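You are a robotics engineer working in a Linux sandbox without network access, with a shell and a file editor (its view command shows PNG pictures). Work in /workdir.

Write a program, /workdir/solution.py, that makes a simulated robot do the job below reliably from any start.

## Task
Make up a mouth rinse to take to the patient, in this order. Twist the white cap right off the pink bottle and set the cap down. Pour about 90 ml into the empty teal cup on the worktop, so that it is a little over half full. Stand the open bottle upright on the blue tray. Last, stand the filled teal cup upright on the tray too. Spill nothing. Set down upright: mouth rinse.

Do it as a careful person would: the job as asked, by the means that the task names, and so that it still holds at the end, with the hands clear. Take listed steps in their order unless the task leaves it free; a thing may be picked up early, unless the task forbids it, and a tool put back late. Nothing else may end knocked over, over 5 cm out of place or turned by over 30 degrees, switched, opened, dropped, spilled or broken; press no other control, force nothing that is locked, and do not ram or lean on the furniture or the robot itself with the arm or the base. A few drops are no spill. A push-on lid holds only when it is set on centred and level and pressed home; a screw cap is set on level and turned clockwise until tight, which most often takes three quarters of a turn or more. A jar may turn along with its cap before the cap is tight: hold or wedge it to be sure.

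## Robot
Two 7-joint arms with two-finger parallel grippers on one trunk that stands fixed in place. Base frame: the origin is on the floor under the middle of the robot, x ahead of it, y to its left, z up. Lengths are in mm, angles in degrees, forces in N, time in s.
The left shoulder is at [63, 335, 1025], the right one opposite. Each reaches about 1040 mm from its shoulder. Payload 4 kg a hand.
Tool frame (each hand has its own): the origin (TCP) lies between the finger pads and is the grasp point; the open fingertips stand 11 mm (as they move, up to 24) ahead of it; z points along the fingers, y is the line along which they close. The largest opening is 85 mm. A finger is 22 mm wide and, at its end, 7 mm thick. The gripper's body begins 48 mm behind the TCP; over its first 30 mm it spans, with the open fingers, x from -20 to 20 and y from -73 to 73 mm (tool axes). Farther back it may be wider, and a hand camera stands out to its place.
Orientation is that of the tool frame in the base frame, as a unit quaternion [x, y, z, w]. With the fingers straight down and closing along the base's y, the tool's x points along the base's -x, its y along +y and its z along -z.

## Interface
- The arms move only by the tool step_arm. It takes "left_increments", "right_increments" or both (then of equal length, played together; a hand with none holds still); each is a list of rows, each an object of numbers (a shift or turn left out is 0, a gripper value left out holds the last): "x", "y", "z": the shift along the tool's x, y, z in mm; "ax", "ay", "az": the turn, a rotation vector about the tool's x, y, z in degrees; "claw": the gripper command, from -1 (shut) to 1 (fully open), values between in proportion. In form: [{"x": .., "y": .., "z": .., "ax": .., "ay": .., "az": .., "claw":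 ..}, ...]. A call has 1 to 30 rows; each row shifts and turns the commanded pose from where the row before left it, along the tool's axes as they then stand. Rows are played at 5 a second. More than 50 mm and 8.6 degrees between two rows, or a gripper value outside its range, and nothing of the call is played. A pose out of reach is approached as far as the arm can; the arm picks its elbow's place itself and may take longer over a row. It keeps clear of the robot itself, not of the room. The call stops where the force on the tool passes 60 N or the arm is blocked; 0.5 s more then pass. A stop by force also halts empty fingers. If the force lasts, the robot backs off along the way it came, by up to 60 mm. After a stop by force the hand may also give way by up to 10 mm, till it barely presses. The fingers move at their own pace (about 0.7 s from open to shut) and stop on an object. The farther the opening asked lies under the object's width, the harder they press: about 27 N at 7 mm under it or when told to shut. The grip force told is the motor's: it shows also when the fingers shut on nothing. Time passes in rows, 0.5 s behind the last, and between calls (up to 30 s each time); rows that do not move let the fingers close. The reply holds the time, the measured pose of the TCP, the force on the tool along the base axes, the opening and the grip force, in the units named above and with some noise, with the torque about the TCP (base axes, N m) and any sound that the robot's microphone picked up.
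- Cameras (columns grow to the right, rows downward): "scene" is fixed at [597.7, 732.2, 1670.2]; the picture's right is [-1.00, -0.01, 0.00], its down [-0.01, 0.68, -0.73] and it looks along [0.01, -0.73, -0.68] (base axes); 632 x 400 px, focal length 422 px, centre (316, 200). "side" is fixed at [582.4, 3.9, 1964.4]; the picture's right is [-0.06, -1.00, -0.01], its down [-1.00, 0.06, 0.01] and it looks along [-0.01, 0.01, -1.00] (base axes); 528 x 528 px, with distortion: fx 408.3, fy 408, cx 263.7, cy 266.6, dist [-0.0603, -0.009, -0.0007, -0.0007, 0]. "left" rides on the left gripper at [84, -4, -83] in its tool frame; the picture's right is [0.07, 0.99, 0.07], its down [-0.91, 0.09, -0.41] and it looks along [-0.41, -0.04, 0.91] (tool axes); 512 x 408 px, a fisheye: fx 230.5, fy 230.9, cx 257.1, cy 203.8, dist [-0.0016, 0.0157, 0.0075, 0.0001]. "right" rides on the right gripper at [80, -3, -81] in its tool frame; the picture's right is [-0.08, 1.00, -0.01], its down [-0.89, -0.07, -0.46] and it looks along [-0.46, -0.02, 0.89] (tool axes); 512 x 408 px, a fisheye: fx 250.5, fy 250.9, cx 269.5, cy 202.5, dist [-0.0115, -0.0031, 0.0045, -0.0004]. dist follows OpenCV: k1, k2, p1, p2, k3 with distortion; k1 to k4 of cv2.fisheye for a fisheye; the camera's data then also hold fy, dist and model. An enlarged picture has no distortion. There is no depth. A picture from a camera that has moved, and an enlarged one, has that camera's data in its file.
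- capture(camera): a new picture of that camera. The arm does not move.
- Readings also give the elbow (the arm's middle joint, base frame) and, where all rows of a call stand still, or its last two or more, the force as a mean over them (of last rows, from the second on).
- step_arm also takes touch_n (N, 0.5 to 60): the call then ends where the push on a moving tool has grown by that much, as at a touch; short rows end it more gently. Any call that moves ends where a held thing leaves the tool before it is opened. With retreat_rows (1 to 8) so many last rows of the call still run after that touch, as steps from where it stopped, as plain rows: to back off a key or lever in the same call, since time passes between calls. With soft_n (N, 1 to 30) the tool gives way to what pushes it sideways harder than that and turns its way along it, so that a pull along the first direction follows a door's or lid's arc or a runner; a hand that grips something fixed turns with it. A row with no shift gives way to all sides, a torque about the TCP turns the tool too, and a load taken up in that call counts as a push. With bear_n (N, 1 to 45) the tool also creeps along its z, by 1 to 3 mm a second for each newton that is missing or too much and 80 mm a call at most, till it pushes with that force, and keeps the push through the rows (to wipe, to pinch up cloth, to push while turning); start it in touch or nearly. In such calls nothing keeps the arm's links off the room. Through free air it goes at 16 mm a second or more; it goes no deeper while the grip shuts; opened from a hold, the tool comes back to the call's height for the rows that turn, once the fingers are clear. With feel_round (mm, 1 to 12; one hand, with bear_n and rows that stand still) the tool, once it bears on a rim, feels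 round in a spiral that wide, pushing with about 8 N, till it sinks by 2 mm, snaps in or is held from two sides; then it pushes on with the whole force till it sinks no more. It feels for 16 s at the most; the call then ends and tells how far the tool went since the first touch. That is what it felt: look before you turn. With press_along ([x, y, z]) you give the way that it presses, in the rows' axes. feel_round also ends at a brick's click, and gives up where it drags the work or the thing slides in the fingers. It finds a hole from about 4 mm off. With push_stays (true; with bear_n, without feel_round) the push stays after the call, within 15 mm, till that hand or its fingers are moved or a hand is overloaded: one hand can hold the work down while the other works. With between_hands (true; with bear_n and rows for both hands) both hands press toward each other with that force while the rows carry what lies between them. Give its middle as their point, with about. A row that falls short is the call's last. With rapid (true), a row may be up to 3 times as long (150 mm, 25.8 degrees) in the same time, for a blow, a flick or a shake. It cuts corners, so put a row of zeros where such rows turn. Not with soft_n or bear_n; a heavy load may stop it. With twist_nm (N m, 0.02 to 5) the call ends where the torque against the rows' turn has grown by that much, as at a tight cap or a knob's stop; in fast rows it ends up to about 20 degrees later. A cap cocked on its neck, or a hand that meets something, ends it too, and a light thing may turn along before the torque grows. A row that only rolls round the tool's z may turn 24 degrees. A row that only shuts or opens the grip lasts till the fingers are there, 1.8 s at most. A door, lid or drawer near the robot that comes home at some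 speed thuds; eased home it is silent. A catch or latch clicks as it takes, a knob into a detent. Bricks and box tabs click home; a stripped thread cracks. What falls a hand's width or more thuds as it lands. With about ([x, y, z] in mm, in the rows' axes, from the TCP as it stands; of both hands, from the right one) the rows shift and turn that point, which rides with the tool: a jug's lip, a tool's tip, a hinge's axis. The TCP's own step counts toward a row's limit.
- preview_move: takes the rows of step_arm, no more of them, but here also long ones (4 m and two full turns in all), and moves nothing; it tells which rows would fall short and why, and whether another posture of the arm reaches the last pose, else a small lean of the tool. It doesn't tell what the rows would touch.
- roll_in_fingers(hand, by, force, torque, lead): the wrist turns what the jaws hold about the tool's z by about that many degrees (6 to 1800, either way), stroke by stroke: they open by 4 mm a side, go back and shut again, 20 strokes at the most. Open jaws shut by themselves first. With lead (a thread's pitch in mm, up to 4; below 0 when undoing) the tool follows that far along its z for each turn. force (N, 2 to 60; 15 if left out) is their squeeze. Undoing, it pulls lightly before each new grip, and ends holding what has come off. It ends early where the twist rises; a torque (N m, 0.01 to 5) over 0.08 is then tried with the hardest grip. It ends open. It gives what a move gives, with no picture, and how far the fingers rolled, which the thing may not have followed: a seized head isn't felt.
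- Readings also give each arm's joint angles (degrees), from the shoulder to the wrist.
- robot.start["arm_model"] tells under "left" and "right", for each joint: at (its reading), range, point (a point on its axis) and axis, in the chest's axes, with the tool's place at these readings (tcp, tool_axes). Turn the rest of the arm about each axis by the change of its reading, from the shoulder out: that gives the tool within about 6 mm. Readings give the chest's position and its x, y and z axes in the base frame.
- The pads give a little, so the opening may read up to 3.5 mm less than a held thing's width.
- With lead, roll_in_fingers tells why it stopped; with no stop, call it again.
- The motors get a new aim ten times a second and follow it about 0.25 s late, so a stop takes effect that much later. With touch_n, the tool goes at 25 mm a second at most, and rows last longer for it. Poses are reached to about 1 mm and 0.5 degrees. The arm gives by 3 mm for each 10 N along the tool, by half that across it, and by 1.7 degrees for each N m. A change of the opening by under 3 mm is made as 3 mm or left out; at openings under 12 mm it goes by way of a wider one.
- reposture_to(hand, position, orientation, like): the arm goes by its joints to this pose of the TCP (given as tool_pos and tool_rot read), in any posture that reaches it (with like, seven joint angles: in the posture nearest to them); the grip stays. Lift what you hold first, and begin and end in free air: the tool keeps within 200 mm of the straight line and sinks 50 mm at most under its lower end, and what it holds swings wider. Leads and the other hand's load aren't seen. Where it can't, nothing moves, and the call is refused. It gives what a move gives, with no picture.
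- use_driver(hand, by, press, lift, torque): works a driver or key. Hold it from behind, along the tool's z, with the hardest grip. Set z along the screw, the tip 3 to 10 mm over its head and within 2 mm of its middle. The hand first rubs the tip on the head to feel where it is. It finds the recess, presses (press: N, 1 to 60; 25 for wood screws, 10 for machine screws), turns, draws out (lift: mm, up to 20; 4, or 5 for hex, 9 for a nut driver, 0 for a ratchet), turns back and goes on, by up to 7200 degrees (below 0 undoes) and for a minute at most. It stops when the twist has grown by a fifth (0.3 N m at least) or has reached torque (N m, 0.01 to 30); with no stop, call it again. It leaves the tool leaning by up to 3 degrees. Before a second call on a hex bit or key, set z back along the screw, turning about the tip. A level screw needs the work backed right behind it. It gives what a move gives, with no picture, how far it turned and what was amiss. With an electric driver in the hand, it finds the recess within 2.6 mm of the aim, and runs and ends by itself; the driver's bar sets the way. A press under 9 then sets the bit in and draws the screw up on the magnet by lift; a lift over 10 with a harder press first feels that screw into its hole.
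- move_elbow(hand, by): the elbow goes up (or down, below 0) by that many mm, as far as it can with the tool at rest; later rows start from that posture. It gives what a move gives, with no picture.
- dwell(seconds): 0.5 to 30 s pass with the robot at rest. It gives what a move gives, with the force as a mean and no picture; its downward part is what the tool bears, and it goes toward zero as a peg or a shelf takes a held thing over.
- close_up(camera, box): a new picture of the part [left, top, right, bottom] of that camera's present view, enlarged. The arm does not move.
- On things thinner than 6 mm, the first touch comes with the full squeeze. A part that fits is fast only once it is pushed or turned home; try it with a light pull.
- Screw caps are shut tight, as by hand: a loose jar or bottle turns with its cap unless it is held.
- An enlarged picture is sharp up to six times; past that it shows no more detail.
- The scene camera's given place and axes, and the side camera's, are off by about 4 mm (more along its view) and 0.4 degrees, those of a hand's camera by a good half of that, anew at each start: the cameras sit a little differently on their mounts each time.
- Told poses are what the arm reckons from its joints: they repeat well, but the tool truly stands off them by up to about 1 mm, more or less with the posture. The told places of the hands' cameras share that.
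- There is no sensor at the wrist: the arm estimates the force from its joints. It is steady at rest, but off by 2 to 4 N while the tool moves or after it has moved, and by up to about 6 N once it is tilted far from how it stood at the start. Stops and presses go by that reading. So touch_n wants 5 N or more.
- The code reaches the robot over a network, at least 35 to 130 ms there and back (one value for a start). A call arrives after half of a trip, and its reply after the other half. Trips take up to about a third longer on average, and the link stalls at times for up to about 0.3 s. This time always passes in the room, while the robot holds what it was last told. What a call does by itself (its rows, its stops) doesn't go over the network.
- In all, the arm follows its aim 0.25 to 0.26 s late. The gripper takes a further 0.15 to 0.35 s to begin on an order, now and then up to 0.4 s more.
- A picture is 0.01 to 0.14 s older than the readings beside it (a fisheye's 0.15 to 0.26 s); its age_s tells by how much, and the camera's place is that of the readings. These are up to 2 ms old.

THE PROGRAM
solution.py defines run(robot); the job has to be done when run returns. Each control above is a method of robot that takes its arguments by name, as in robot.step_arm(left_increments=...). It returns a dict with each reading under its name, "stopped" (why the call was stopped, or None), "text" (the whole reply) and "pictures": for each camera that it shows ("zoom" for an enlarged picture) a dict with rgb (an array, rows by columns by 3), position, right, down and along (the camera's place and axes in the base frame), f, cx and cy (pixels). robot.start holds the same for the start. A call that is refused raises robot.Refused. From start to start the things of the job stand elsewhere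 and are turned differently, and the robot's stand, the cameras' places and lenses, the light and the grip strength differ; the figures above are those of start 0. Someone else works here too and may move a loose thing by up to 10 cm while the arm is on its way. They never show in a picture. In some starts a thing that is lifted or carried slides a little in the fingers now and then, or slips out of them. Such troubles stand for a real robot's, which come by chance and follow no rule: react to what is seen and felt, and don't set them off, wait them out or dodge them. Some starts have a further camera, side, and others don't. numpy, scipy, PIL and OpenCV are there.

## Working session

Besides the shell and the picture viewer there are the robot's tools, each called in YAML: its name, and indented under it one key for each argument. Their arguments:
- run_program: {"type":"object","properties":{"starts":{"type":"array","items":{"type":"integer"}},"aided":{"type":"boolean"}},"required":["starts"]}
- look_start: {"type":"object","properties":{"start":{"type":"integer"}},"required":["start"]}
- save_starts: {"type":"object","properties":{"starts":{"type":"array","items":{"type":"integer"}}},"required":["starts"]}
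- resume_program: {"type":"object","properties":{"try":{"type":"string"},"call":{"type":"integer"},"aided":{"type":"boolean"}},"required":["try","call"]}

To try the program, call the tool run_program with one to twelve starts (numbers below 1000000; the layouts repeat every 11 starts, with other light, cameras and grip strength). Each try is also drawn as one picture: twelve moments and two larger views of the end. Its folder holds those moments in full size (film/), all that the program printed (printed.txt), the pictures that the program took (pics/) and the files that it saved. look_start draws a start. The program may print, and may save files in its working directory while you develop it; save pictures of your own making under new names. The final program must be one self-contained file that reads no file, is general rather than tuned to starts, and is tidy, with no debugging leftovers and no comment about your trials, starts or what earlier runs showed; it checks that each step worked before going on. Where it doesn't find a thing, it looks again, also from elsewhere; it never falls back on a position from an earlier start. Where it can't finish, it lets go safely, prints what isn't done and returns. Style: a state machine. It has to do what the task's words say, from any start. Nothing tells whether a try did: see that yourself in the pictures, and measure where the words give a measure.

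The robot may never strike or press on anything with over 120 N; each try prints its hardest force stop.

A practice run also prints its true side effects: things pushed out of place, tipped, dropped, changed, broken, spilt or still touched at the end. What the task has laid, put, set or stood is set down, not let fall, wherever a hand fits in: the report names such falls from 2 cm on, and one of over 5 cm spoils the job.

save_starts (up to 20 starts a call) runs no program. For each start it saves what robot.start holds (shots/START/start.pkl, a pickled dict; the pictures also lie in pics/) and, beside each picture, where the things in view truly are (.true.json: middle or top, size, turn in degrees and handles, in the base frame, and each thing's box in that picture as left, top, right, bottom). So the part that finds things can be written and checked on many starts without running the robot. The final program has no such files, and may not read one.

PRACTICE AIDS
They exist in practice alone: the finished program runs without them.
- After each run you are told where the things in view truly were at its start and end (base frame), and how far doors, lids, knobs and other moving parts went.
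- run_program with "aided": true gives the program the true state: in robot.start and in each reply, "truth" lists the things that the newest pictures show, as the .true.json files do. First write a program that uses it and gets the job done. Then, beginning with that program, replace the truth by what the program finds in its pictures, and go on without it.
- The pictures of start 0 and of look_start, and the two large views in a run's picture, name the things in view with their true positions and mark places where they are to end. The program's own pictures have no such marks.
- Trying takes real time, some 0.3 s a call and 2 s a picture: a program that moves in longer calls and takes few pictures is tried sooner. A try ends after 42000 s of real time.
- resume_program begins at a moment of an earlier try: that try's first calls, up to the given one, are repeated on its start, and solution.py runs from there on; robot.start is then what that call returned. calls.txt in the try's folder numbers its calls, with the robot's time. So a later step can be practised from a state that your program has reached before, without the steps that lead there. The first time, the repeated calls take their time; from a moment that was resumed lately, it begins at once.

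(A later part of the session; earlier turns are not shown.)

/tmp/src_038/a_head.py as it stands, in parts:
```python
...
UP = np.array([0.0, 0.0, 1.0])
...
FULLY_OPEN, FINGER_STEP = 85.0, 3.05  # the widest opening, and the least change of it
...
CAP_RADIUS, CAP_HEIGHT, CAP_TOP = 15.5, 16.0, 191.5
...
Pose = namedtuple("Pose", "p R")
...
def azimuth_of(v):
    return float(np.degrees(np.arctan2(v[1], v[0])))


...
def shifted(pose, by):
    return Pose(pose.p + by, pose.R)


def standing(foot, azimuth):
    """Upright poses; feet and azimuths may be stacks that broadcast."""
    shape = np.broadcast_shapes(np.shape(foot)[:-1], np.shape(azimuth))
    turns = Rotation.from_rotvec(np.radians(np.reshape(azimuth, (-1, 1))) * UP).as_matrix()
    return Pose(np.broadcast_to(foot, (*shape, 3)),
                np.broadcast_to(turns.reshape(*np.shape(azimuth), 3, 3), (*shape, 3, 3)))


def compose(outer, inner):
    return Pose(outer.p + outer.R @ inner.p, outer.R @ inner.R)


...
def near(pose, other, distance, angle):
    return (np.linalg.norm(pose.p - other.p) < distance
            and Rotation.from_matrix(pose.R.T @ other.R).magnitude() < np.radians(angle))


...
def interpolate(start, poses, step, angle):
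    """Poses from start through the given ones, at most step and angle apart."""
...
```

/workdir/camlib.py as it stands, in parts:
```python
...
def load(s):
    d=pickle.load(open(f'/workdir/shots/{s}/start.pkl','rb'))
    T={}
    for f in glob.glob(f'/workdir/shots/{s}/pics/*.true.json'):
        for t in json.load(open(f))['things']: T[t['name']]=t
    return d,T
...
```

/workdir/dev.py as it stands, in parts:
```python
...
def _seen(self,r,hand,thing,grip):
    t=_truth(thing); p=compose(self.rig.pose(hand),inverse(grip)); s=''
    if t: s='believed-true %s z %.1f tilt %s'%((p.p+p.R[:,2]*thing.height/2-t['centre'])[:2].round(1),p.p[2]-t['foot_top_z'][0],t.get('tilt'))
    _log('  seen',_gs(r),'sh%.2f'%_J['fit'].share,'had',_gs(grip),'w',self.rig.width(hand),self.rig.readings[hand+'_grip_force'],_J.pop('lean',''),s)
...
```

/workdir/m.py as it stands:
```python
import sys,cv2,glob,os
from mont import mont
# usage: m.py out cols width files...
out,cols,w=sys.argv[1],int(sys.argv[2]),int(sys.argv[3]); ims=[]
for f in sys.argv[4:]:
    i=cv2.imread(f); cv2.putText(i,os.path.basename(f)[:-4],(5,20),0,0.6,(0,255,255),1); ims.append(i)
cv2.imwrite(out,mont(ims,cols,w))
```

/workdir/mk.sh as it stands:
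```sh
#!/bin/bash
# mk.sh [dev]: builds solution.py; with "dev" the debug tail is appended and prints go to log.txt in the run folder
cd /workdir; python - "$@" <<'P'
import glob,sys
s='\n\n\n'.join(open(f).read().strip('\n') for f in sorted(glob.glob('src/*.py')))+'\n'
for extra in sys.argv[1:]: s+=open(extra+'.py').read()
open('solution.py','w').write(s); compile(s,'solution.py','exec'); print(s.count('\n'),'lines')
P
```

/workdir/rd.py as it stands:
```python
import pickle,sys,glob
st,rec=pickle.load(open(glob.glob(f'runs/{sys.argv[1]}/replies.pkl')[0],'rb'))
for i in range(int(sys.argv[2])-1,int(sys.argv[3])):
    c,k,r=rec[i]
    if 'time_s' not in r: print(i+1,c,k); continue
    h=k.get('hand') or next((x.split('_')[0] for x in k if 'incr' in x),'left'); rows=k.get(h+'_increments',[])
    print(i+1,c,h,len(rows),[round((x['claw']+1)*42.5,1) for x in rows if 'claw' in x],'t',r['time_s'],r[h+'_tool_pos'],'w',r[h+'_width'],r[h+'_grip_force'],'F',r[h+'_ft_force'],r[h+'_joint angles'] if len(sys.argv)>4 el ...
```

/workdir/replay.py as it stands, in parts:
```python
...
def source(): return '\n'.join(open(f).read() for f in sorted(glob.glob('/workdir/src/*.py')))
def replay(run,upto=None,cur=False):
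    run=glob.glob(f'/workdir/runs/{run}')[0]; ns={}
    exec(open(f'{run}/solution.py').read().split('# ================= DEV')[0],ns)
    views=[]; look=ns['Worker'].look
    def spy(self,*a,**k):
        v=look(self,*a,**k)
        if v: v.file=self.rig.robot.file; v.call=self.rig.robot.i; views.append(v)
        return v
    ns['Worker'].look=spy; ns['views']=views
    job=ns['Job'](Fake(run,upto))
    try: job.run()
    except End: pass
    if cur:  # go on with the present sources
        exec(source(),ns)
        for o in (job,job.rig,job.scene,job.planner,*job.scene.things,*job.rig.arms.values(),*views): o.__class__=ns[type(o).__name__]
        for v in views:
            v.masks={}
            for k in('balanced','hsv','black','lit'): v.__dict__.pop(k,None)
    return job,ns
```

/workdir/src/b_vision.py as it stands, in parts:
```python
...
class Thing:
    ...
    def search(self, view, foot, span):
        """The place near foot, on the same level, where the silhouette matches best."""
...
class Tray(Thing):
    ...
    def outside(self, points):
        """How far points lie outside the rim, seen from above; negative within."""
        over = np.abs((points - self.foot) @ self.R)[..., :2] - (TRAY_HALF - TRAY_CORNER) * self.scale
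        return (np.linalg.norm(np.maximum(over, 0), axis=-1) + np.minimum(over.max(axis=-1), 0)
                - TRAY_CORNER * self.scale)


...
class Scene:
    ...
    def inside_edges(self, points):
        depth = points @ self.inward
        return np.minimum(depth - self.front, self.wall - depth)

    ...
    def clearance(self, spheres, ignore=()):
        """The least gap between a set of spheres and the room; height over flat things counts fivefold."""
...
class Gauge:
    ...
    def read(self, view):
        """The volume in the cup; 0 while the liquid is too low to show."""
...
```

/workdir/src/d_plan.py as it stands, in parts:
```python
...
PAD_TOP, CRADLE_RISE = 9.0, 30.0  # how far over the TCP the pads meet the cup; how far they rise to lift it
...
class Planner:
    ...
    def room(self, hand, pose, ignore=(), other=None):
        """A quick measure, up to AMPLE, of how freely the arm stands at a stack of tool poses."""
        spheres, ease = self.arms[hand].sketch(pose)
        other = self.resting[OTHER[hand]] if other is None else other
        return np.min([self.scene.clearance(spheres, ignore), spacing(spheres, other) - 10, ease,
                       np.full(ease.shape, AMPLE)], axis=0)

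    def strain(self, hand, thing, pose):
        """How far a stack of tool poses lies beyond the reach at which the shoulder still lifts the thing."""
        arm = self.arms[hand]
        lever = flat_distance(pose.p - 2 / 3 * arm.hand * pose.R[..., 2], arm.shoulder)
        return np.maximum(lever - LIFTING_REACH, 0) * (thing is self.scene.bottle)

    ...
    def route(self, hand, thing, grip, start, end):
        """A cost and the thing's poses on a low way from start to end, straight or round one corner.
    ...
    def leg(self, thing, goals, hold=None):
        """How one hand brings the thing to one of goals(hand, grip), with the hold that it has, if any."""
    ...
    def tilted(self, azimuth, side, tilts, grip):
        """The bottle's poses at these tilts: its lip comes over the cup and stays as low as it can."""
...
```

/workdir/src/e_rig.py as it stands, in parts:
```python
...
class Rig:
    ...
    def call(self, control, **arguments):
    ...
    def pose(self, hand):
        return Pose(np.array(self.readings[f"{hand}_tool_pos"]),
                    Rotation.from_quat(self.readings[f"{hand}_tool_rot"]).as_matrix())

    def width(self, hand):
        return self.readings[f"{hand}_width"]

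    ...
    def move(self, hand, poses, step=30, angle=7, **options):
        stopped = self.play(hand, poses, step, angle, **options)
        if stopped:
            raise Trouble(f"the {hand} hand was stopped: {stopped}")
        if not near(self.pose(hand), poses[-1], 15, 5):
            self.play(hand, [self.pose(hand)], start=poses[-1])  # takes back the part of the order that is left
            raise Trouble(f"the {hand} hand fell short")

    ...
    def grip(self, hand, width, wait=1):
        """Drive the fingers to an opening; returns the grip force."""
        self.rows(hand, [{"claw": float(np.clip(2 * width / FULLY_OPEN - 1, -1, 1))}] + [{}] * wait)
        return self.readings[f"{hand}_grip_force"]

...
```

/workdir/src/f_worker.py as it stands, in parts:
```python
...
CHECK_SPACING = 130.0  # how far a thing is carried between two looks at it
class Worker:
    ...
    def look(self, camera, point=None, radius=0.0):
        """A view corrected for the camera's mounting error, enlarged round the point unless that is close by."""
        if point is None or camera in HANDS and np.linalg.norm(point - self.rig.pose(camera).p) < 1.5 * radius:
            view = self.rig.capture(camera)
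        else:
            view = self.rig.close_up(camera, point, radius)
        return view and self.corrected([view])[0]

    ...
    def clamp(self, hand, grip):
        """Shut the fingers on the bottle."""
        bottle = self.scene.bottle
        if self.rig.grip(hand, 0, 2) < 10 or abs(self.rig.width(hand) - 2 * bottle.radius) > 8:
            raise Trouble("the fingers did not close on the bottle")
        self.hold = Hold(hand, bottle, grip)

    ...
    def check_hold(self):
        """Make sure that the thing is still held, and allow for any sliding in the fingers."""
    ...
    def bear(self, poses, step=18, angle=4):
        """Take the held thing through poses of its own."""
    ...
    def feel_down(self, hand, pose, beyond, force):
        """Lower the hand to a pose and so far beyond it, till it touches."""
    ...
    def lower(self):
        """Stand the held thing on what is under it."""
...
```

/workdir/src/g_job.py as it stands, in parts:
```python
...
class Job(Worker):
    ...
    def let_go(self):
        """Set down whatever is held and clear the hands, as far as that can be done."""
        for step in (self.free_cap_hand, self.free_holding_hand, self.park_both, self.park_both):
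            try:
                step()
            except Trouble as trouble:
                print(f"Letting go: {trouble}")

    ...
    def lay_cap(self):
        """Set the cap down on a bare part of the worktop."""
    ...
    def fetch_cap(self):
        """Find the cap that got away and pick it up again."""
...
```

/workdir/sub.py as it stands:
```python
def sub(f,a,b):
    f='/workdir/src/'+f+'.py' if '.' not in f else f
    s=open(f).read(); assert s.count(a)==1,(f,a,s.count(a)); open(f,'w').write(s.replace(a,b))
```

```bash
cd /workdir && sed -n '/== stand_b/,/== bottle_to/p' runs/041_start29/log.txt | grep -v " loc " | sed -E 's/believed-true/bt/' | cut -c1-200; python rd.py 041_start16 59 68 j | cut -c1-200;  python - <<'P'
import pickle
s,R=pickle.load(open('runs/041_start16/replies.pkl','rb'))
for i,(c,k,r) in enumerate(R):
    for t in r.get('truth') or []:
        if t['name']=='lid' and 57<i<68: print(i+1,t['centre'],t.get('tilt'),end='; ')
P
```

```text
[ 21.2 #22] == stand_bottle
[ 21.2 #25]  leg bottle right h79 (898,-261,862|40) (920,0,862|40) (630,100,862|40) > (630,100,833|40)
[ 49.2 #35]   seen [-0.2  0.  79.3] p10.0 sh0.98 had [ 0.   0.  79.1] p10.0 w 85.2 0.0  bt [0.8 1.1] z -3.5 tilt 0
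[ 52.6 #39]   seen [-0.1  0.  78.7] p10.0 sh0.98 had [ 0.   0.  79.1] p10.0 w 65.6 25.4 le:0.0/0.97  bt [0.4 0.3] z -3.4 tilt 0
[ 54.5 #42]   seen [ 1.1  0.  81.2] p10.0 sh0.96 had [ 0.   0.  79.1] p10.0 w 65.2 24.7 le:0.7/0.97  bt [1.3 0.7] z -0.9 tilt 1
[ 56.5 #45]   seen [ 0.1  0.  81.1] p10.0 sh0.96 had [ 1.1  0.  81.2] p10.0 w 65.2 24.5 le:0.6/0.96  bt [-0.3 -0.6] z -2.9 tilt 1
[ 58.6 #48]   seen [ 1.   0.  81.2] p10.0 sh0.96 had [ 1.1  0.  81.2] p10.0 w 65.2 24.4 le:0.5/0.96  bt [0.  0.2] z -3.0 tilt 1
[ 60.7 #51]   seen [ 3.6  0.  87.4] p10.0 sh0.92 had [ 1.1  0.  81.2] p10.0 w 65.2 24.1 le:2.6/0.94  bt [1.3 0.6] z 4.6 tilt 3
[ 62.8 #54]   seen [ 4.6  0.  88.7] p10.0 sh0.93 had [ 3.6  0.  87.4] p10.0 w 65.2 24.4 le:2.6/0.88  bt [ 0.9 -0.4] z -0.7 tilt 3
[ 64.9 #57]   seen [ 3.5  0.  87.6] p10.0 sh0.93 had [ 3.6  0.  87.4] p10.0 w 65.2 24.5 le:2.8/0.88  bt [-0.1 -1. ] z -1.2 tilt 3
[ 68.6 #61]   touch True dz 1.8 [-1.1, 1.9, 0.2]
[ 68.6 #61] == uncap
[107.2 #68] STOP roll_in_fingers it has come off its thread and is still held
[107.2 #68] roll ['fingers rolled: -350.0', 'strokes: 3', 'stopped: it has come off its thread and is still held'] [[-1.5, 0.4, -2.0], [-0.2, 1.8, -3.8]]
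[115.4 #71] == lay_cap
[122.6 #74]   touch True dz 3.1 [0.2, 0.0, 0.7]
[135.3 #82]  cap [660. 280. 859.] [658.0, 279.0, 847.0] [None, array([661.93602052, 280.66937402, 835.26965182])]
[135.3 #82] == offer
[135.3 #84]  leg bottle right h87 (629,99,864|40) (865,-55,864|45) (747,-284,864|50) > (747,-284,847|50)
[140.2 #87]   seen [ 3.   0.  91.1] p13.3 sh0.96 had [ 3.6  0.  87.4] p13.3 w 65.2 24.6 le:3.3/0.95  bt [-0.4 -0.7] z 2.4 tilt 4
[142.3 #90]   seen [ 5.7  0.  96.5] p13.3 sh0.82 had [ 3.   0.  91.1] p13.3 w 65.2 24.2 le:2.0/0.94  bt [1.2 0.9] z 3.4 tilt 2
[144.4 #93]   seen [ 6.4  0.  96.9] p13.3 sh0.86 had [ 5.7  0.  96.5] p13.3 w 65.2 23.9 le:2.1/0.96  bt [-0.6 -1.5] z -1.6 tilt 3
[146.6 #96]   seen [ 5.7  0.  96.2] p13.3 sh0.89 had [ 5.7  0.  96.5] p13.3 w 65.2 24.2 le:1.8/0.96  bt [-0.9 -1.1] z -2.5 tilt 2
[149.1 #99]   seen [  4.9   0.  103.2] p17.3 sh0.80 had [ 5.7  0.  96.5] p17.3 w 65.2 24.4 le:4.0/0.95  bt [ 0.3 -0.9] z 6.6 tilt 4
[151.6 #102]   seen [  5.7   0.  102.5] p17.3 sh0.77 had [  4.9   0.  103.2] p17.3 w 65.2 23.8 le:0.4/0.91  bt [0.7 0.2] z -2.9 tilt 0
[151.6 #104] == pour
[158.7 #113]   seen [  6.    0.  102.3] p17.3 sh0.77 had [  4.9   0.  103.2] p17.3 w 65.2 24.1 le:-0.2/0.96  bt [0.8 0.3] z -3.6 tilt 0
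[164.3 #116]   seen [  5.6   0.  103.3] p17.3 sh0.86 had [  4.9   0.  103.2] p17.3 w 65.2 24.8 sc:0.6/1.00  bt [0.6 0.5] z 29.4 tilt 50
[197.0 #182]  pour 87.4:0 89.1:12 90.4:20 91.6:32 92.5:48 93.5:62 93.5:77 79.8:87
[211.0 #187] == bottle_to_tray
59 step_arm right 2 [0.0] t 69.0 [566.2, -348.2, 1064.3] w 30.8 90.6 F [1.6, 1.3, 1.5] [-2.5, 27.1, -0.6, 67.5, 0.5, 85.1, 0.5] 
60 roll_in_fingers right 0 [] t 113.1 [569.2, -349.3, 1074.0] w 30.4 90.5 F [2.3, 1.1, 0.1] [-24.3, 33.2, -42.8, 64.0, 21.5, 90.1, 175.3] it has come off its thread and is still held
61 step_arm right 2 [0.0] t 114.0 [569.2, -349.3, 1074.0] w 30.4 90.3 F [2.3, 1.3, 0.2] [-24.3, 33.2, -42.8, 64.0, 21.5, 90.1, 175.3] 
62 step_arm right 7 [] t 116.0 [566.2, -348.1, 1096.4] w 30.4 90.8 F [1.7, 1.5, -1.7] [-23.6, 32.6, -42.9, 60.6, 21.2, 93.8, 175.8] 
63 step_arm right 25 [] t 121.6 [567.9, -347.3, 1096.7] w 30.4 90.7 F [1.2, 1.3, 0.3] [-2.8, 27.5, -1.4, 61.0, 0.7, 91.5, 0.4] 
64 step_arm right 18 [] t 125.8 [598.6, -560.1, 899.3] w 30.4 90.9 F [1.6, 0.9, 1.8] [-21.9, 44.2, 2.9, 67.7, -2.3, 68.2, 1.8] 
65 step_arm right 11 [] t 128.0 [599.5, -560.1, 887.1] w 30.4 90.3 F [1.2, 0.6, 1.4] [-21.8, 45.1, 2.9, 68.4, -2.4, 66.6, 1.8] stopped in row 8 (right hand): the force on the tool changed by as much a
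66 step_arm right 3 [55.0] t 129.7 [599.5, -560.2, 887.0] w 54.9 0.0 F [1.3, 0.3, 0.9] [-21.8, 45.1, 2.9, 68.4, -2.4, 66.6, 1.8] 
67 step_arm right 10 [] t 132.3 [599.8, -559.6, 1096.4] w 54.9 0.0 F [1.5, 1.4, 0.2] [-22.0, 41.7, 3.7, 35.9, -2.4, 102.6, 1.7] 
68 step_arm right 3 [85.0] t 133.9 [599.9, -559.5, 1096.3] w 85.2 0.3 F [1.6, 1.5, 0.2] [-22.0, 41.7, 3.7, 35.9, -2.4, 102.7, 1.7] 
59 [567.0, -348.0, 1048.0] 3; 60 [569.0, -349.0, 1057.0] 1; 61 [569.0, -349.0, 1057.0] 1; 62 [567.0, -348.0, 1079.0] 1; 63 [568.0, -347.0, 1082.0] 0; 64 [598.0, -560.0, 887.0] 0; 65 [599.0, -560.0, 875.0] 0; 66 [595.0, -571.0, 873.0] 5; 67 [594.0, -571.0, 872.0] 0; 68 [594.0, -571.0, 872.0] 0; 
```

```bash
cd /workdir; python - <<'P'
import glob,re
for d in sorted(glob.glob('runs/03[5789]_*')+glob.glob('runs/041*')):
    L=open(d+'/log.txt').read().split('\n'); thing=None; B=[];C=[];F=[]
    for l in L:
        m=re.search(r'leg (\w+)',l)
        if m: thing=m[1]
        m=re.search(r'seen \[ *(\S+) +(\S+) +([\d.]+) *\].* w (\S+) (\S+)',l)
        if m and float(m[4])<80: (B if thing=='bottle' else C).append(round(float(m[3]))); F+= [float(m[5])]*(thing=='bottle')
        if 'inspect' in l: break
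    print(d[5:],'F%.0f'%max(F),'B',min(B),max(B),'C',C)
P
cat > exp/x6.py <<'P'

RES=('041_start16',63)
def main(job,robot):
    rig=job.rig; h='right'
    def lid(tag):
        t=[t for t in rig.readings['truth'] if t['name']=='lid'][0]
        print(tag,rig.width(h),rig.readings[h+'_grip_force'],(np.array(t['centre'])-rig.pose(h).p).round(1),t.get('tilt'))
    rig.call('dwell',seconds=.5); p=rig.pose(h); high=Pose(np.array([600,-560,p.p[2]]),p.R); down=Pose(np.array([600,-560,889.]),p.R)
    rig.move(h,[high,shifted(down,14*UP)],25); job.look(h); lid('low')
    for w in (20,24,27.2,0,28.5,0,29.5):
        rig.grip(h,w,2); lid(w)
    for w in (0,27.5,0,27.5):
        rig.grip(h,w,2); job.feel_down(h,down,14,6); lid('down %s'%w); rig.grip(h,55,2); lid('open')
        c=np.array([t for t in rig.readings['truth'] if t['name']=='lid'][0]['centre']); down=Pose(c+18*UP,p.R)
        rig.move(h,[down]); rig.grip(h,0,2); lid('pinch'); rig.move(h,[shifted(down,14*UP)])
P
./mk.sh dev res exp/x6; sed -i "s/def replay(run,upto=None,cur=False):/def replay(run,upto=None,cur=False):/" replay.py
```

```text
035_start0 F27 B 81 83 C [44, 43]
035_start1 F33 B 84 85 C [37, 36]
035_start2 F67 B 80 95 C [47, 48]
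035_start3 F74 B 79 81 C [51, 51]
037_start10 F91 B 78 93 C [45, 41, 41]
037_start4 F35 B 80 100 C [41, 41, 41]
037_start5 F46 B 70 90 C [48, 49, 47]
037_start6 F74 B 80 110 C [31, 31, 30]
037_start7 F94 B 79 85 C [36, 36, 37, 37]
037_start8 F61 B 82 83 C [52, 50, 50]
038_start11 F22 B 84 94 C [44, 45, 48]
038_start12 F39 B 82 83 C [45, 45, 46]
038_start13 F64 B 82 84 C [37, 37, 36]
038_start14 F76 B 80 80 C [36, 36, 37]
038_start15 F25 B 80 80 C [41, 41, 44]
038_start16 F88 B 80 83 C []
039_start16 F89 B 81 83 C [43, 43, 43, 44, 44]
039_start17 F28 B 81 110 C [37, 37, 38, 37]
039_start18 F88 B 78 79 C [39, 39, 40, 41, 41, 41, 41]
039_start19 F60 B 83 84 C [44, 44, 45, 45, 45, 45]
039_start21 F84 B 78 80 C [43, 43, 43, 43, 43, 42]
039_start22 F47 B 83 84 C [37, 38, 38, 38]
039_start23 F72 B 82 85 C [49, 49, 49, 49, 50, 50]
039_start24 F66 B 81 82 C [40, 41, 40, 41, 40]
041_start16 F87 B 83 106 C [42, 43, 43, 43, 43]
041_start25 F26 B 80 88 C [44, 44, 44, 44, 44, 44, 44, 44]
041_start26 F24 B 80 82 C [49, 50, 50, 51, 51, 51]
041_start27 F23 B 80 82 C [47, 48, 49, 49, 49]
041_start28 F90 B 81 110 C [36, 36, 36, 35]
041_start29 F26 B 79 121 C [42, 43, 43, 44, 44, 43]
041_start30 F36 B 82 84 C [58, 39, 40, 47, 44, 44, 43, 45]
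041_start31 F31 B 81 82 C [44, 44, 44, 44, 45, 44, 45, 44]
041_start32 F34 B 80 81 C [50, 52, 53, 52, 52, 51]
041_start33 F31 B 81 82 C [39, 39, 39, 40]
041_start34 F86 B 83 84 C [50, 50, 50, 50, 50, 50]
041_start35 F52 B 80 81 C [42, 42, 43, 44, 43]
1879 lines
```

resume_program:
  try: "041_start16"
  call: 63
  aided: true

```text
start 16: the program ran to its end; ended at 180 s after 34 calls; force stops 0; side effects: rinse bottle is still touched; rinse bottle/cap is still touched; picture: runs/042_start16/film.png
truly, at the start (base frame, mm): mouth rinse bottle middle [926.0, -125.0, 958.0], turned 10.0 degrees; rinse cup middle [646.0, -153.0, 904.0], turned 153.0 degrees; instrument tray middle [726.0, 196.0, 873.0], turned -66.0 degrees
truly, at the end (base frame, mm): mouth rinse bottle middle [570.0, -351.0, 958.0], turned -5.0 degrees; rinse cup middle [646.0, -153.0, 904.0], turned 153.0 degrees; instrument tray middle [726.0, 196.0, 873.0], turned -66.0 degrees; lid middle [598.0, -562.0, 886.0], turned -2.0 degrees; rinse cup middle [759.0, -387.0, 904.0], turned -95.0 degrees; hypochlorite bottle middle [806.0, -807.0, 976.0], turned -80.0 degrees; alginate tub middle [519.0, -605.0, 565.0], turned -110.0 degrees; deep cabinet top drawer middle [670.0, -192.0, 589.0], slid to 0.0 (shut 0.0, open 360.0); putty catalyst tub middle [611.0, -754.0, 537.0], turned -150.0 degrees
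truly, parts that move: surgical motor test button slides from 0 (shut) to 3 (open) mm: -0 at the start, -0 to -0 on the way, -0 at the end; deep cabinet top drawer slides from 0 (shut) to 360 (open) mm: 0 at the start, 0 to 0 on the way, 0 at the end
low 30.4 90.3 [ -0.8   0.1 -12.4] 0
20 30.4 90.2 [  0.2   0.2 -12.6] 0
24 30.4 47.1 [  0.1   0.3 -12.5] 0
27.2 30.4 21.0 [  0.1   0.3 -12.4] 0
0 30.4 85.4 [  0.    0.3 -12.4] 0
28.5 28.3 0.1 [ -0.2  -1.8 -31.1] 0
0 0.0 80.3 [ -0.3  -1.8 -31.3] 0
29.5 30.0 0.1 [ -0.3  -2.3 -30.9] 0
down 0 0.0 80.5 [ -0.2  -2.1 -31.1] 0
open 55.6 0.1 [ -0.2  -1.9 -30.8] 0
pinch 30.4 90.7 [  0.5   0.2 -18.2] 0
down 27.5 30.4 23.6 [  0.1  -0.1 -18.2] 0
open 55.6 0.0 [  0.1   0.  -18.2] 0
pinch 30.4 91.0 [  0.    0.  -18.2] 0
down 0 30.4 90.6 [  0.7   0.2 -18.1] 0
open 54.9 0.0 [  0.7   0.2 -18.1] 0
pinch 30.4 90.6 [  0.4   0.  -18.4] 0
down 27.5 30.4 23.7 [  0.1   0.6 -18.4] 1
open 55.6 0.0 [  0.1   0.6 -18.4] 0
pinch 30.4 90.8 [ -0.6   0.2 -18.1] 0
```

```bash
cd /workdir; sed -n '/== cup_to/,$p' runs/041_start30/log.txt | sed -E 's/believed-true/bt/' | cut -c1-170; python - <<'P'
import pickle,glob
s,R=pickle.load(open('runs/041_start30/replies.pkl','rb'))
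n=sum(len(r['pictures']) for _,_,r in R[:64]); f=[f for f in sorted(glob.glob('runs/041_start30/pics/*.png')) if '/000_' not in f][n-1]
import os; print(f); os.system(f'python m.py viz/a.png 1 900 {f}')
P
```

```text
[253.6 #209] == cup_to_tray
[253.6 #212]  leg cup left h29 (904,521,908|10) (645,495,908|-0) (525,547,908|-10) > (525,547,883|-10)
[262.9 #216]  loc cup [904.  521.1 878.5] s1.038 le:0.81  err [1.  2.1] foot -3.5 top -1.8 tilt 0
[265.7 #218]  loc cup [903.9 520.6 878.5] s1.038 le:0.84  err [0.9 1.6] foot -3.5 top -1.9 tilt 0
[268.3 #220]   seen [-9.2  0.  28.5] p28.0 sh0.90 had [-10.    0.   29.1] p28.0 w 84.8 0.0  bt [1.4 1.8] z -3.4 tilt 0
[273.1 #223]   seen [-17.   -0.   57.7] p28.0 sh0.74 had [-10.    0.   42.6] p28.0 w 56.0 0.8  bt [ 4.6 -1.4] z 12.5 tilt 11
[280.1 #227]   seen [-7.2 -0.  39.1] p28.0 sh0.81 had [-10.    0.   42.6] p28.0 w 53.2 1.0  bt [10.7  0.2] z -3.7 tilt 10
[281.5 #229]   seen [-8.1 -0.  39.7] p28.0 sh0.76 had [-7.2 -0.  39.1] p28.0 w 53.2 1.1  bt [ 8.3 -0.1] z 0.3 tilt 10
[283.4 #231]   seen [-13.6   0.   47. ] p28.0 sh0.56 had [-7.2 -0.  39.1] p28.0 w 53.2 1.5  bt [ 8.2 -0.4] z 3.8 tilt 14
[285.6 #233]   seen [-10.5  -0.   43.9] p28.0 sh0.68 had [-13.6   0.   47. ] p28.0 w 53.2 1.2  bt [15.4 -0.8] z -4.5 tilt 14
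[287.6 #235]   seen [-11.2  -0.   44.3] p28.0 sh0.57 had [-10.5  -0.   43.9] p28.0 w 53.2 1.0  bt [12.3 -1.1] z -0.9 tilt 14
[289.3 #237]   seen [-9.6 -0.  43.4] p28.0 sh0.71 had [-10.5  -0.   43.9] p28.0 w 53.2 1.6  bt [11.6 -1.3] z -1.6 tilt 14
[291.1 #239]   seen [-11.1  -0.   45.2] p28.0 sh0.62 had [-10.5  -0.   43.9] p28.0 w 53.2 1.3  bt [12.2 -2.6] z 0.5 tilt 15
[300.9 #246]  loc cup [508.8 553.7 882.6] s1.038 le:0.79  err [1.8 2.7] foot -3.4 top -1.7 tilt 0
[300.9 #246] == inspect
[308.8 #249]  loc bottle [570.6 670.2 882.6] s1.030 sc:0.50  err [-3.4  7.2] foot -3.4 top -1.7 tilt 0
[308.8 #250]  loc cup [507.5 553.  882.9] s1.037 sc:0.92  err [0.5 2. ] foot -3.1 top -1.5 tilt 0
[308.8 #250] end cpu 14
runs/041_start30/pics/078_left.png
```

View /workdir/viz/a.png

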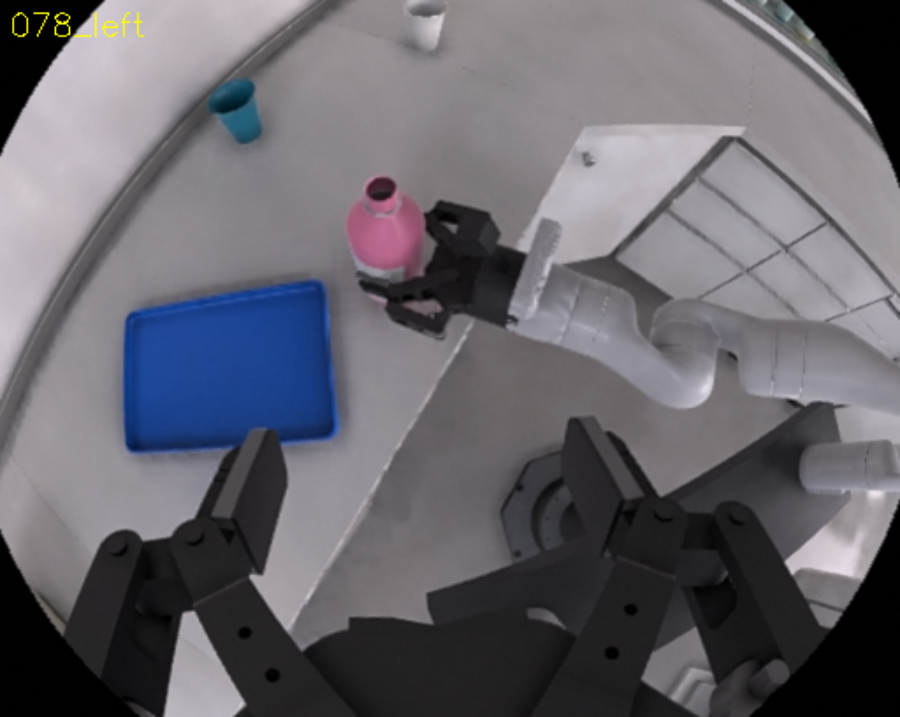

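```bash
cd /workdir && python - <<'P'
from sub import sub
sub('b_vision','''        found = [grid[box].mean(axis=(0, 1)) for box in ndimage.find_objects(labels)
                 if all(19 <= side.stop - side.start <= 38 and 0 < side.start and side.stop < len(steps) for side in box)]
''','''        found = [grid[box].mean(axis=(0, 1)) for box in ndimage.find_objects(labels) if shade[box].mean() > -0.5
                 and all(19 <= side.stop - side.start <= 38 and 0 < side.start and side.stop < len(steps) for side in box)]
''')
sub('d_plan','PAD_TOP, CRADLE_RISE = 9.0, 30.0','PAD_TOP, CRADLE_RISE = 9.0, 37.0')
sub('d_plan','''    def refuge(self, thing):
        """The thing upright over the nearest place where it can stand."""
        scene, place = self.scene, thing.foot
        if abs(scene.tray.outside(place) + 4) < thing.radius + 10 or scene.inside_edges(place) < thing.radius:
''','''    def can_stand(self, thing):
        """Whether the ground under the thing is flat and free."""
        scene, place = self.scene, np.array([[*thing.foot[:2], self.scene.top + 60, 0]])
        return thing.radius < min(abs(scene.tray.outside(thing.foot) + 4) - 10, scene.inside_edges(thing.foot),
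                                  scene.clearance(place, [thing]))

    def refuge(self, thing):
        """The thing upright over the nearest place where it can stand."""
        place = thing.foot
        if not self.can_stand(thing):
''')
sub('f_worker','''        self.sight_error = np.zeros(3)  # how far''','''        self.first_grip = None  # the grip as it was made
        self.sight_error = np.zeros(3)  # how far''')
sub('f_worker','''        self.sight_error, thing.R = leg.grip.p - seen.p, leg.start.R
''','''        self.first_grip, self.sight_error, thing.R = leg.grip, leg.grip.p - seen.p, leg.start.R
''')
sub('f_worker','''    def carry(self, thing, leg):''','''    def mend_grip(self):
        """If the bottle has slid far, stand it on the worktop for a moment and grip it afresh."""
        rig, (hand, thing, grip) = self.rig, self.hold
        if thing is not self.scene.bottle or near(grip, self.first_grip, 9, 5):
            return
        place = standing(np.array([*thing.foot[:2], self.scene.top]), azimuth_of(thing.R[:, 0]))
        fresh = compose(place, self.first_grip)
        if (self.scene.tray.outside(place.p) > 0 and self.planner.can_stand(thing)
                and self.planner.room(hand, fresh, [thing]) > 0 and self.planner.strain(hand, thing, fresh) < 15):
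            self.lower()
            rig.grip(hand, FULLY_OPEN, 2)
            rig.move(hand, [fresh], 6, 3)
            thing.R = place.R
            self.clamp(hand, self.first_grip)

    def carry(self, thing, leg):''')
sub('f_worker','''            self.bear([shifted(leg.route[0], (thing.foot - leg.start.p) * (1, 1, 0))], 8)
            self.check_hold()
            for pose in interpolate(leg.route[0], leg.route[1:], CHECK_SPACING, 90):
                self.bear([pose])
                self.check_hold()
''','''            lifted = shifted(leg.route[0], (thing.foot - leg.start.p) * (1, 1, 0))
            for pose in [lifted, *interpolate(lifted, leg.route[1:], CHECK_SPACING, 90)]:
                self.bear([pose], 8 if pose is lifted else 18)
                self.check_hold()
                self.mend_grip()
                if thing.foot[2] < pose.p[2] - 3:
                    self.bear([pose], 8)
''')
sub('g_job','''            rig.grip(hand, 0)
            lifted = Pose''','''            rig.grip(hand, 0)
            rig.grip(hand, rig.width(hand) - CAP_SQUEEZE)
            lifted = Pose''')
sub('d_plan','CAP_OPENING = 2 * CAP_RADIUS + 24\n','CAP_OPENING, CAP_SQUEEZE = 2 * CAP_RADIUS + 24, 6.5  # the opening round the cap; how far under its width to carry it\n')
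P
grep -n "def refuge" -A8 src/d_plan.py
```

```text
424:    def refuge(self, thing):
425-        """The thing upright over the nearest place where it can stand."""
426-        place = thing.foot
427-        if not self.can_stand(thing):
428-            spots = np.vstack([self.free_spots(thing.radius, [thing])[0], self.tray_spots(thing)[0]])
429-            place = spots[np.argmin(flat_distance(spots, place))]
430-        return standing(np.array([*place[:2], thing.foot[2]]), azimuth_of(thing.R[:, 0]))
431-
432-    def cup_places(self, hand, grip):
```

```bash
cd /workdir && python - <<'P'
from sub import sub
sub('g_job','''        hand, _, grip = self.hold
        times, volumes, step''','''        times, volumes, step''')
sub('g_job','''            self.rig.move(hand, [compose(pose, grip) for pose in tilted(tilts)], 25, 6, settle=False)
''','''            hand, _, grip = self.hold
            self.rig.move(hand, [compose(pose, grip) for pose in tilted(tilts)], 25, 6, settle=False)
''')
sub('g_job','''            if volumes[-1] < max(volumes[0] + 2, 12):
                continue
''','''            if volumes[-1] < max(volumes[0] + 2, 12):
                if len(times) % 3 == 0:
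                    self.check_hold()
                continue
''')
P
cat > exp/x7.py <<'P'

RES=('039_start16',72)
def main(job,robot):
    job.cap_hand=None; job.first_grip=job.hold.grip
    job.let_go()
    state=job.fetch_cap(); print(state); print(job.lay_cap())
P
./mk.sh dev res exp/x7
```

```text
1897 lines
```

resume_program:
  try: "039_start16"
  call: 72
  aided: true

```text
start 16: the program ran to its end; ended at 170 s after 33 calls; force stops 0; side effects: none; picture: runs/043_start16/film.png
truly, at the start (base frame, mm): mouth rinse bottle middle [926.0, -125.0, 958.0], turned 10.0 degrees; rinse cup middle [646.0, -153.0, 904.0], turned 153.0 degrees; instrument tray middle [726.0, 196.0, 873.0], turned -66.0 degrees
truly, at the end (base frame, mm): mouth rinse bottle middle [572.0, -383.0, 958.0], turned -8.0 degrees; rinse cup middle [646.0, -153.0, 904.0], turned 153.0 degrees; instrument tray middle [726.0, 196.0, 873.0], turned -66.0 degrees
truly, parts that move: surgical motor test button slides from 0 (shut) to 3 (open) mm: -0 at the start, -0 to -0 on the way, -0 at the end; deep cabinet top drawer slides from 0 (shut) to 360 (open) mm: 0 at the start, 0 to 0 on the way, 0 at the end; corner cupboard door turns from 0 (shut) to 92 (open) degrees: 0 at the start, 0 to 0 on the way, 0 at the end
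State.LAY_CAP
State.OFFER
```

```bash
cd /workdir && cat mk.sh && wc -l src/* && ls runs | tail -30
```

```text
#!/bin/bash
# mk.sh [dev]: builds solution.py; with "dev" the debug tail is appended and prints go to log.txt in the run folder
cd /workdir; python - "$@" <<'P'
import glob,sys
s='\n\n\n'.join(open(f).read().strip('\n') for f in sorted(glob.glob('src/*.py')))+'\n'
for extra in sys.argv[1:]: s+=open(extra+'.py').read()
open('solution.py','w').write(s); compile(s,'solution.py','exec'); print(s.count('\n'),'lines')
P
  135 src/a_head.py
  440 src/b_vision.py
   82 src/c_arm.py
  447 src/d_plan.py
  100 src/e_rig.py
  288 src/f_worker.py
  313 src/g_job.py
 1805 total
037_start8
038_start11
038_start12
038_start13
038_start14
038_start15
038_start16
039_start16
039_start17
039_start18
039_start19
039_start21
039_start22
039_start23
039_start24
040_start16
041_start16
041_start25
041_start26
041_start27
041_start28
041_start29
041_start30
041_start31
041_start32
041_start33
041_start34
041_start35
042_start16
043_start16
```

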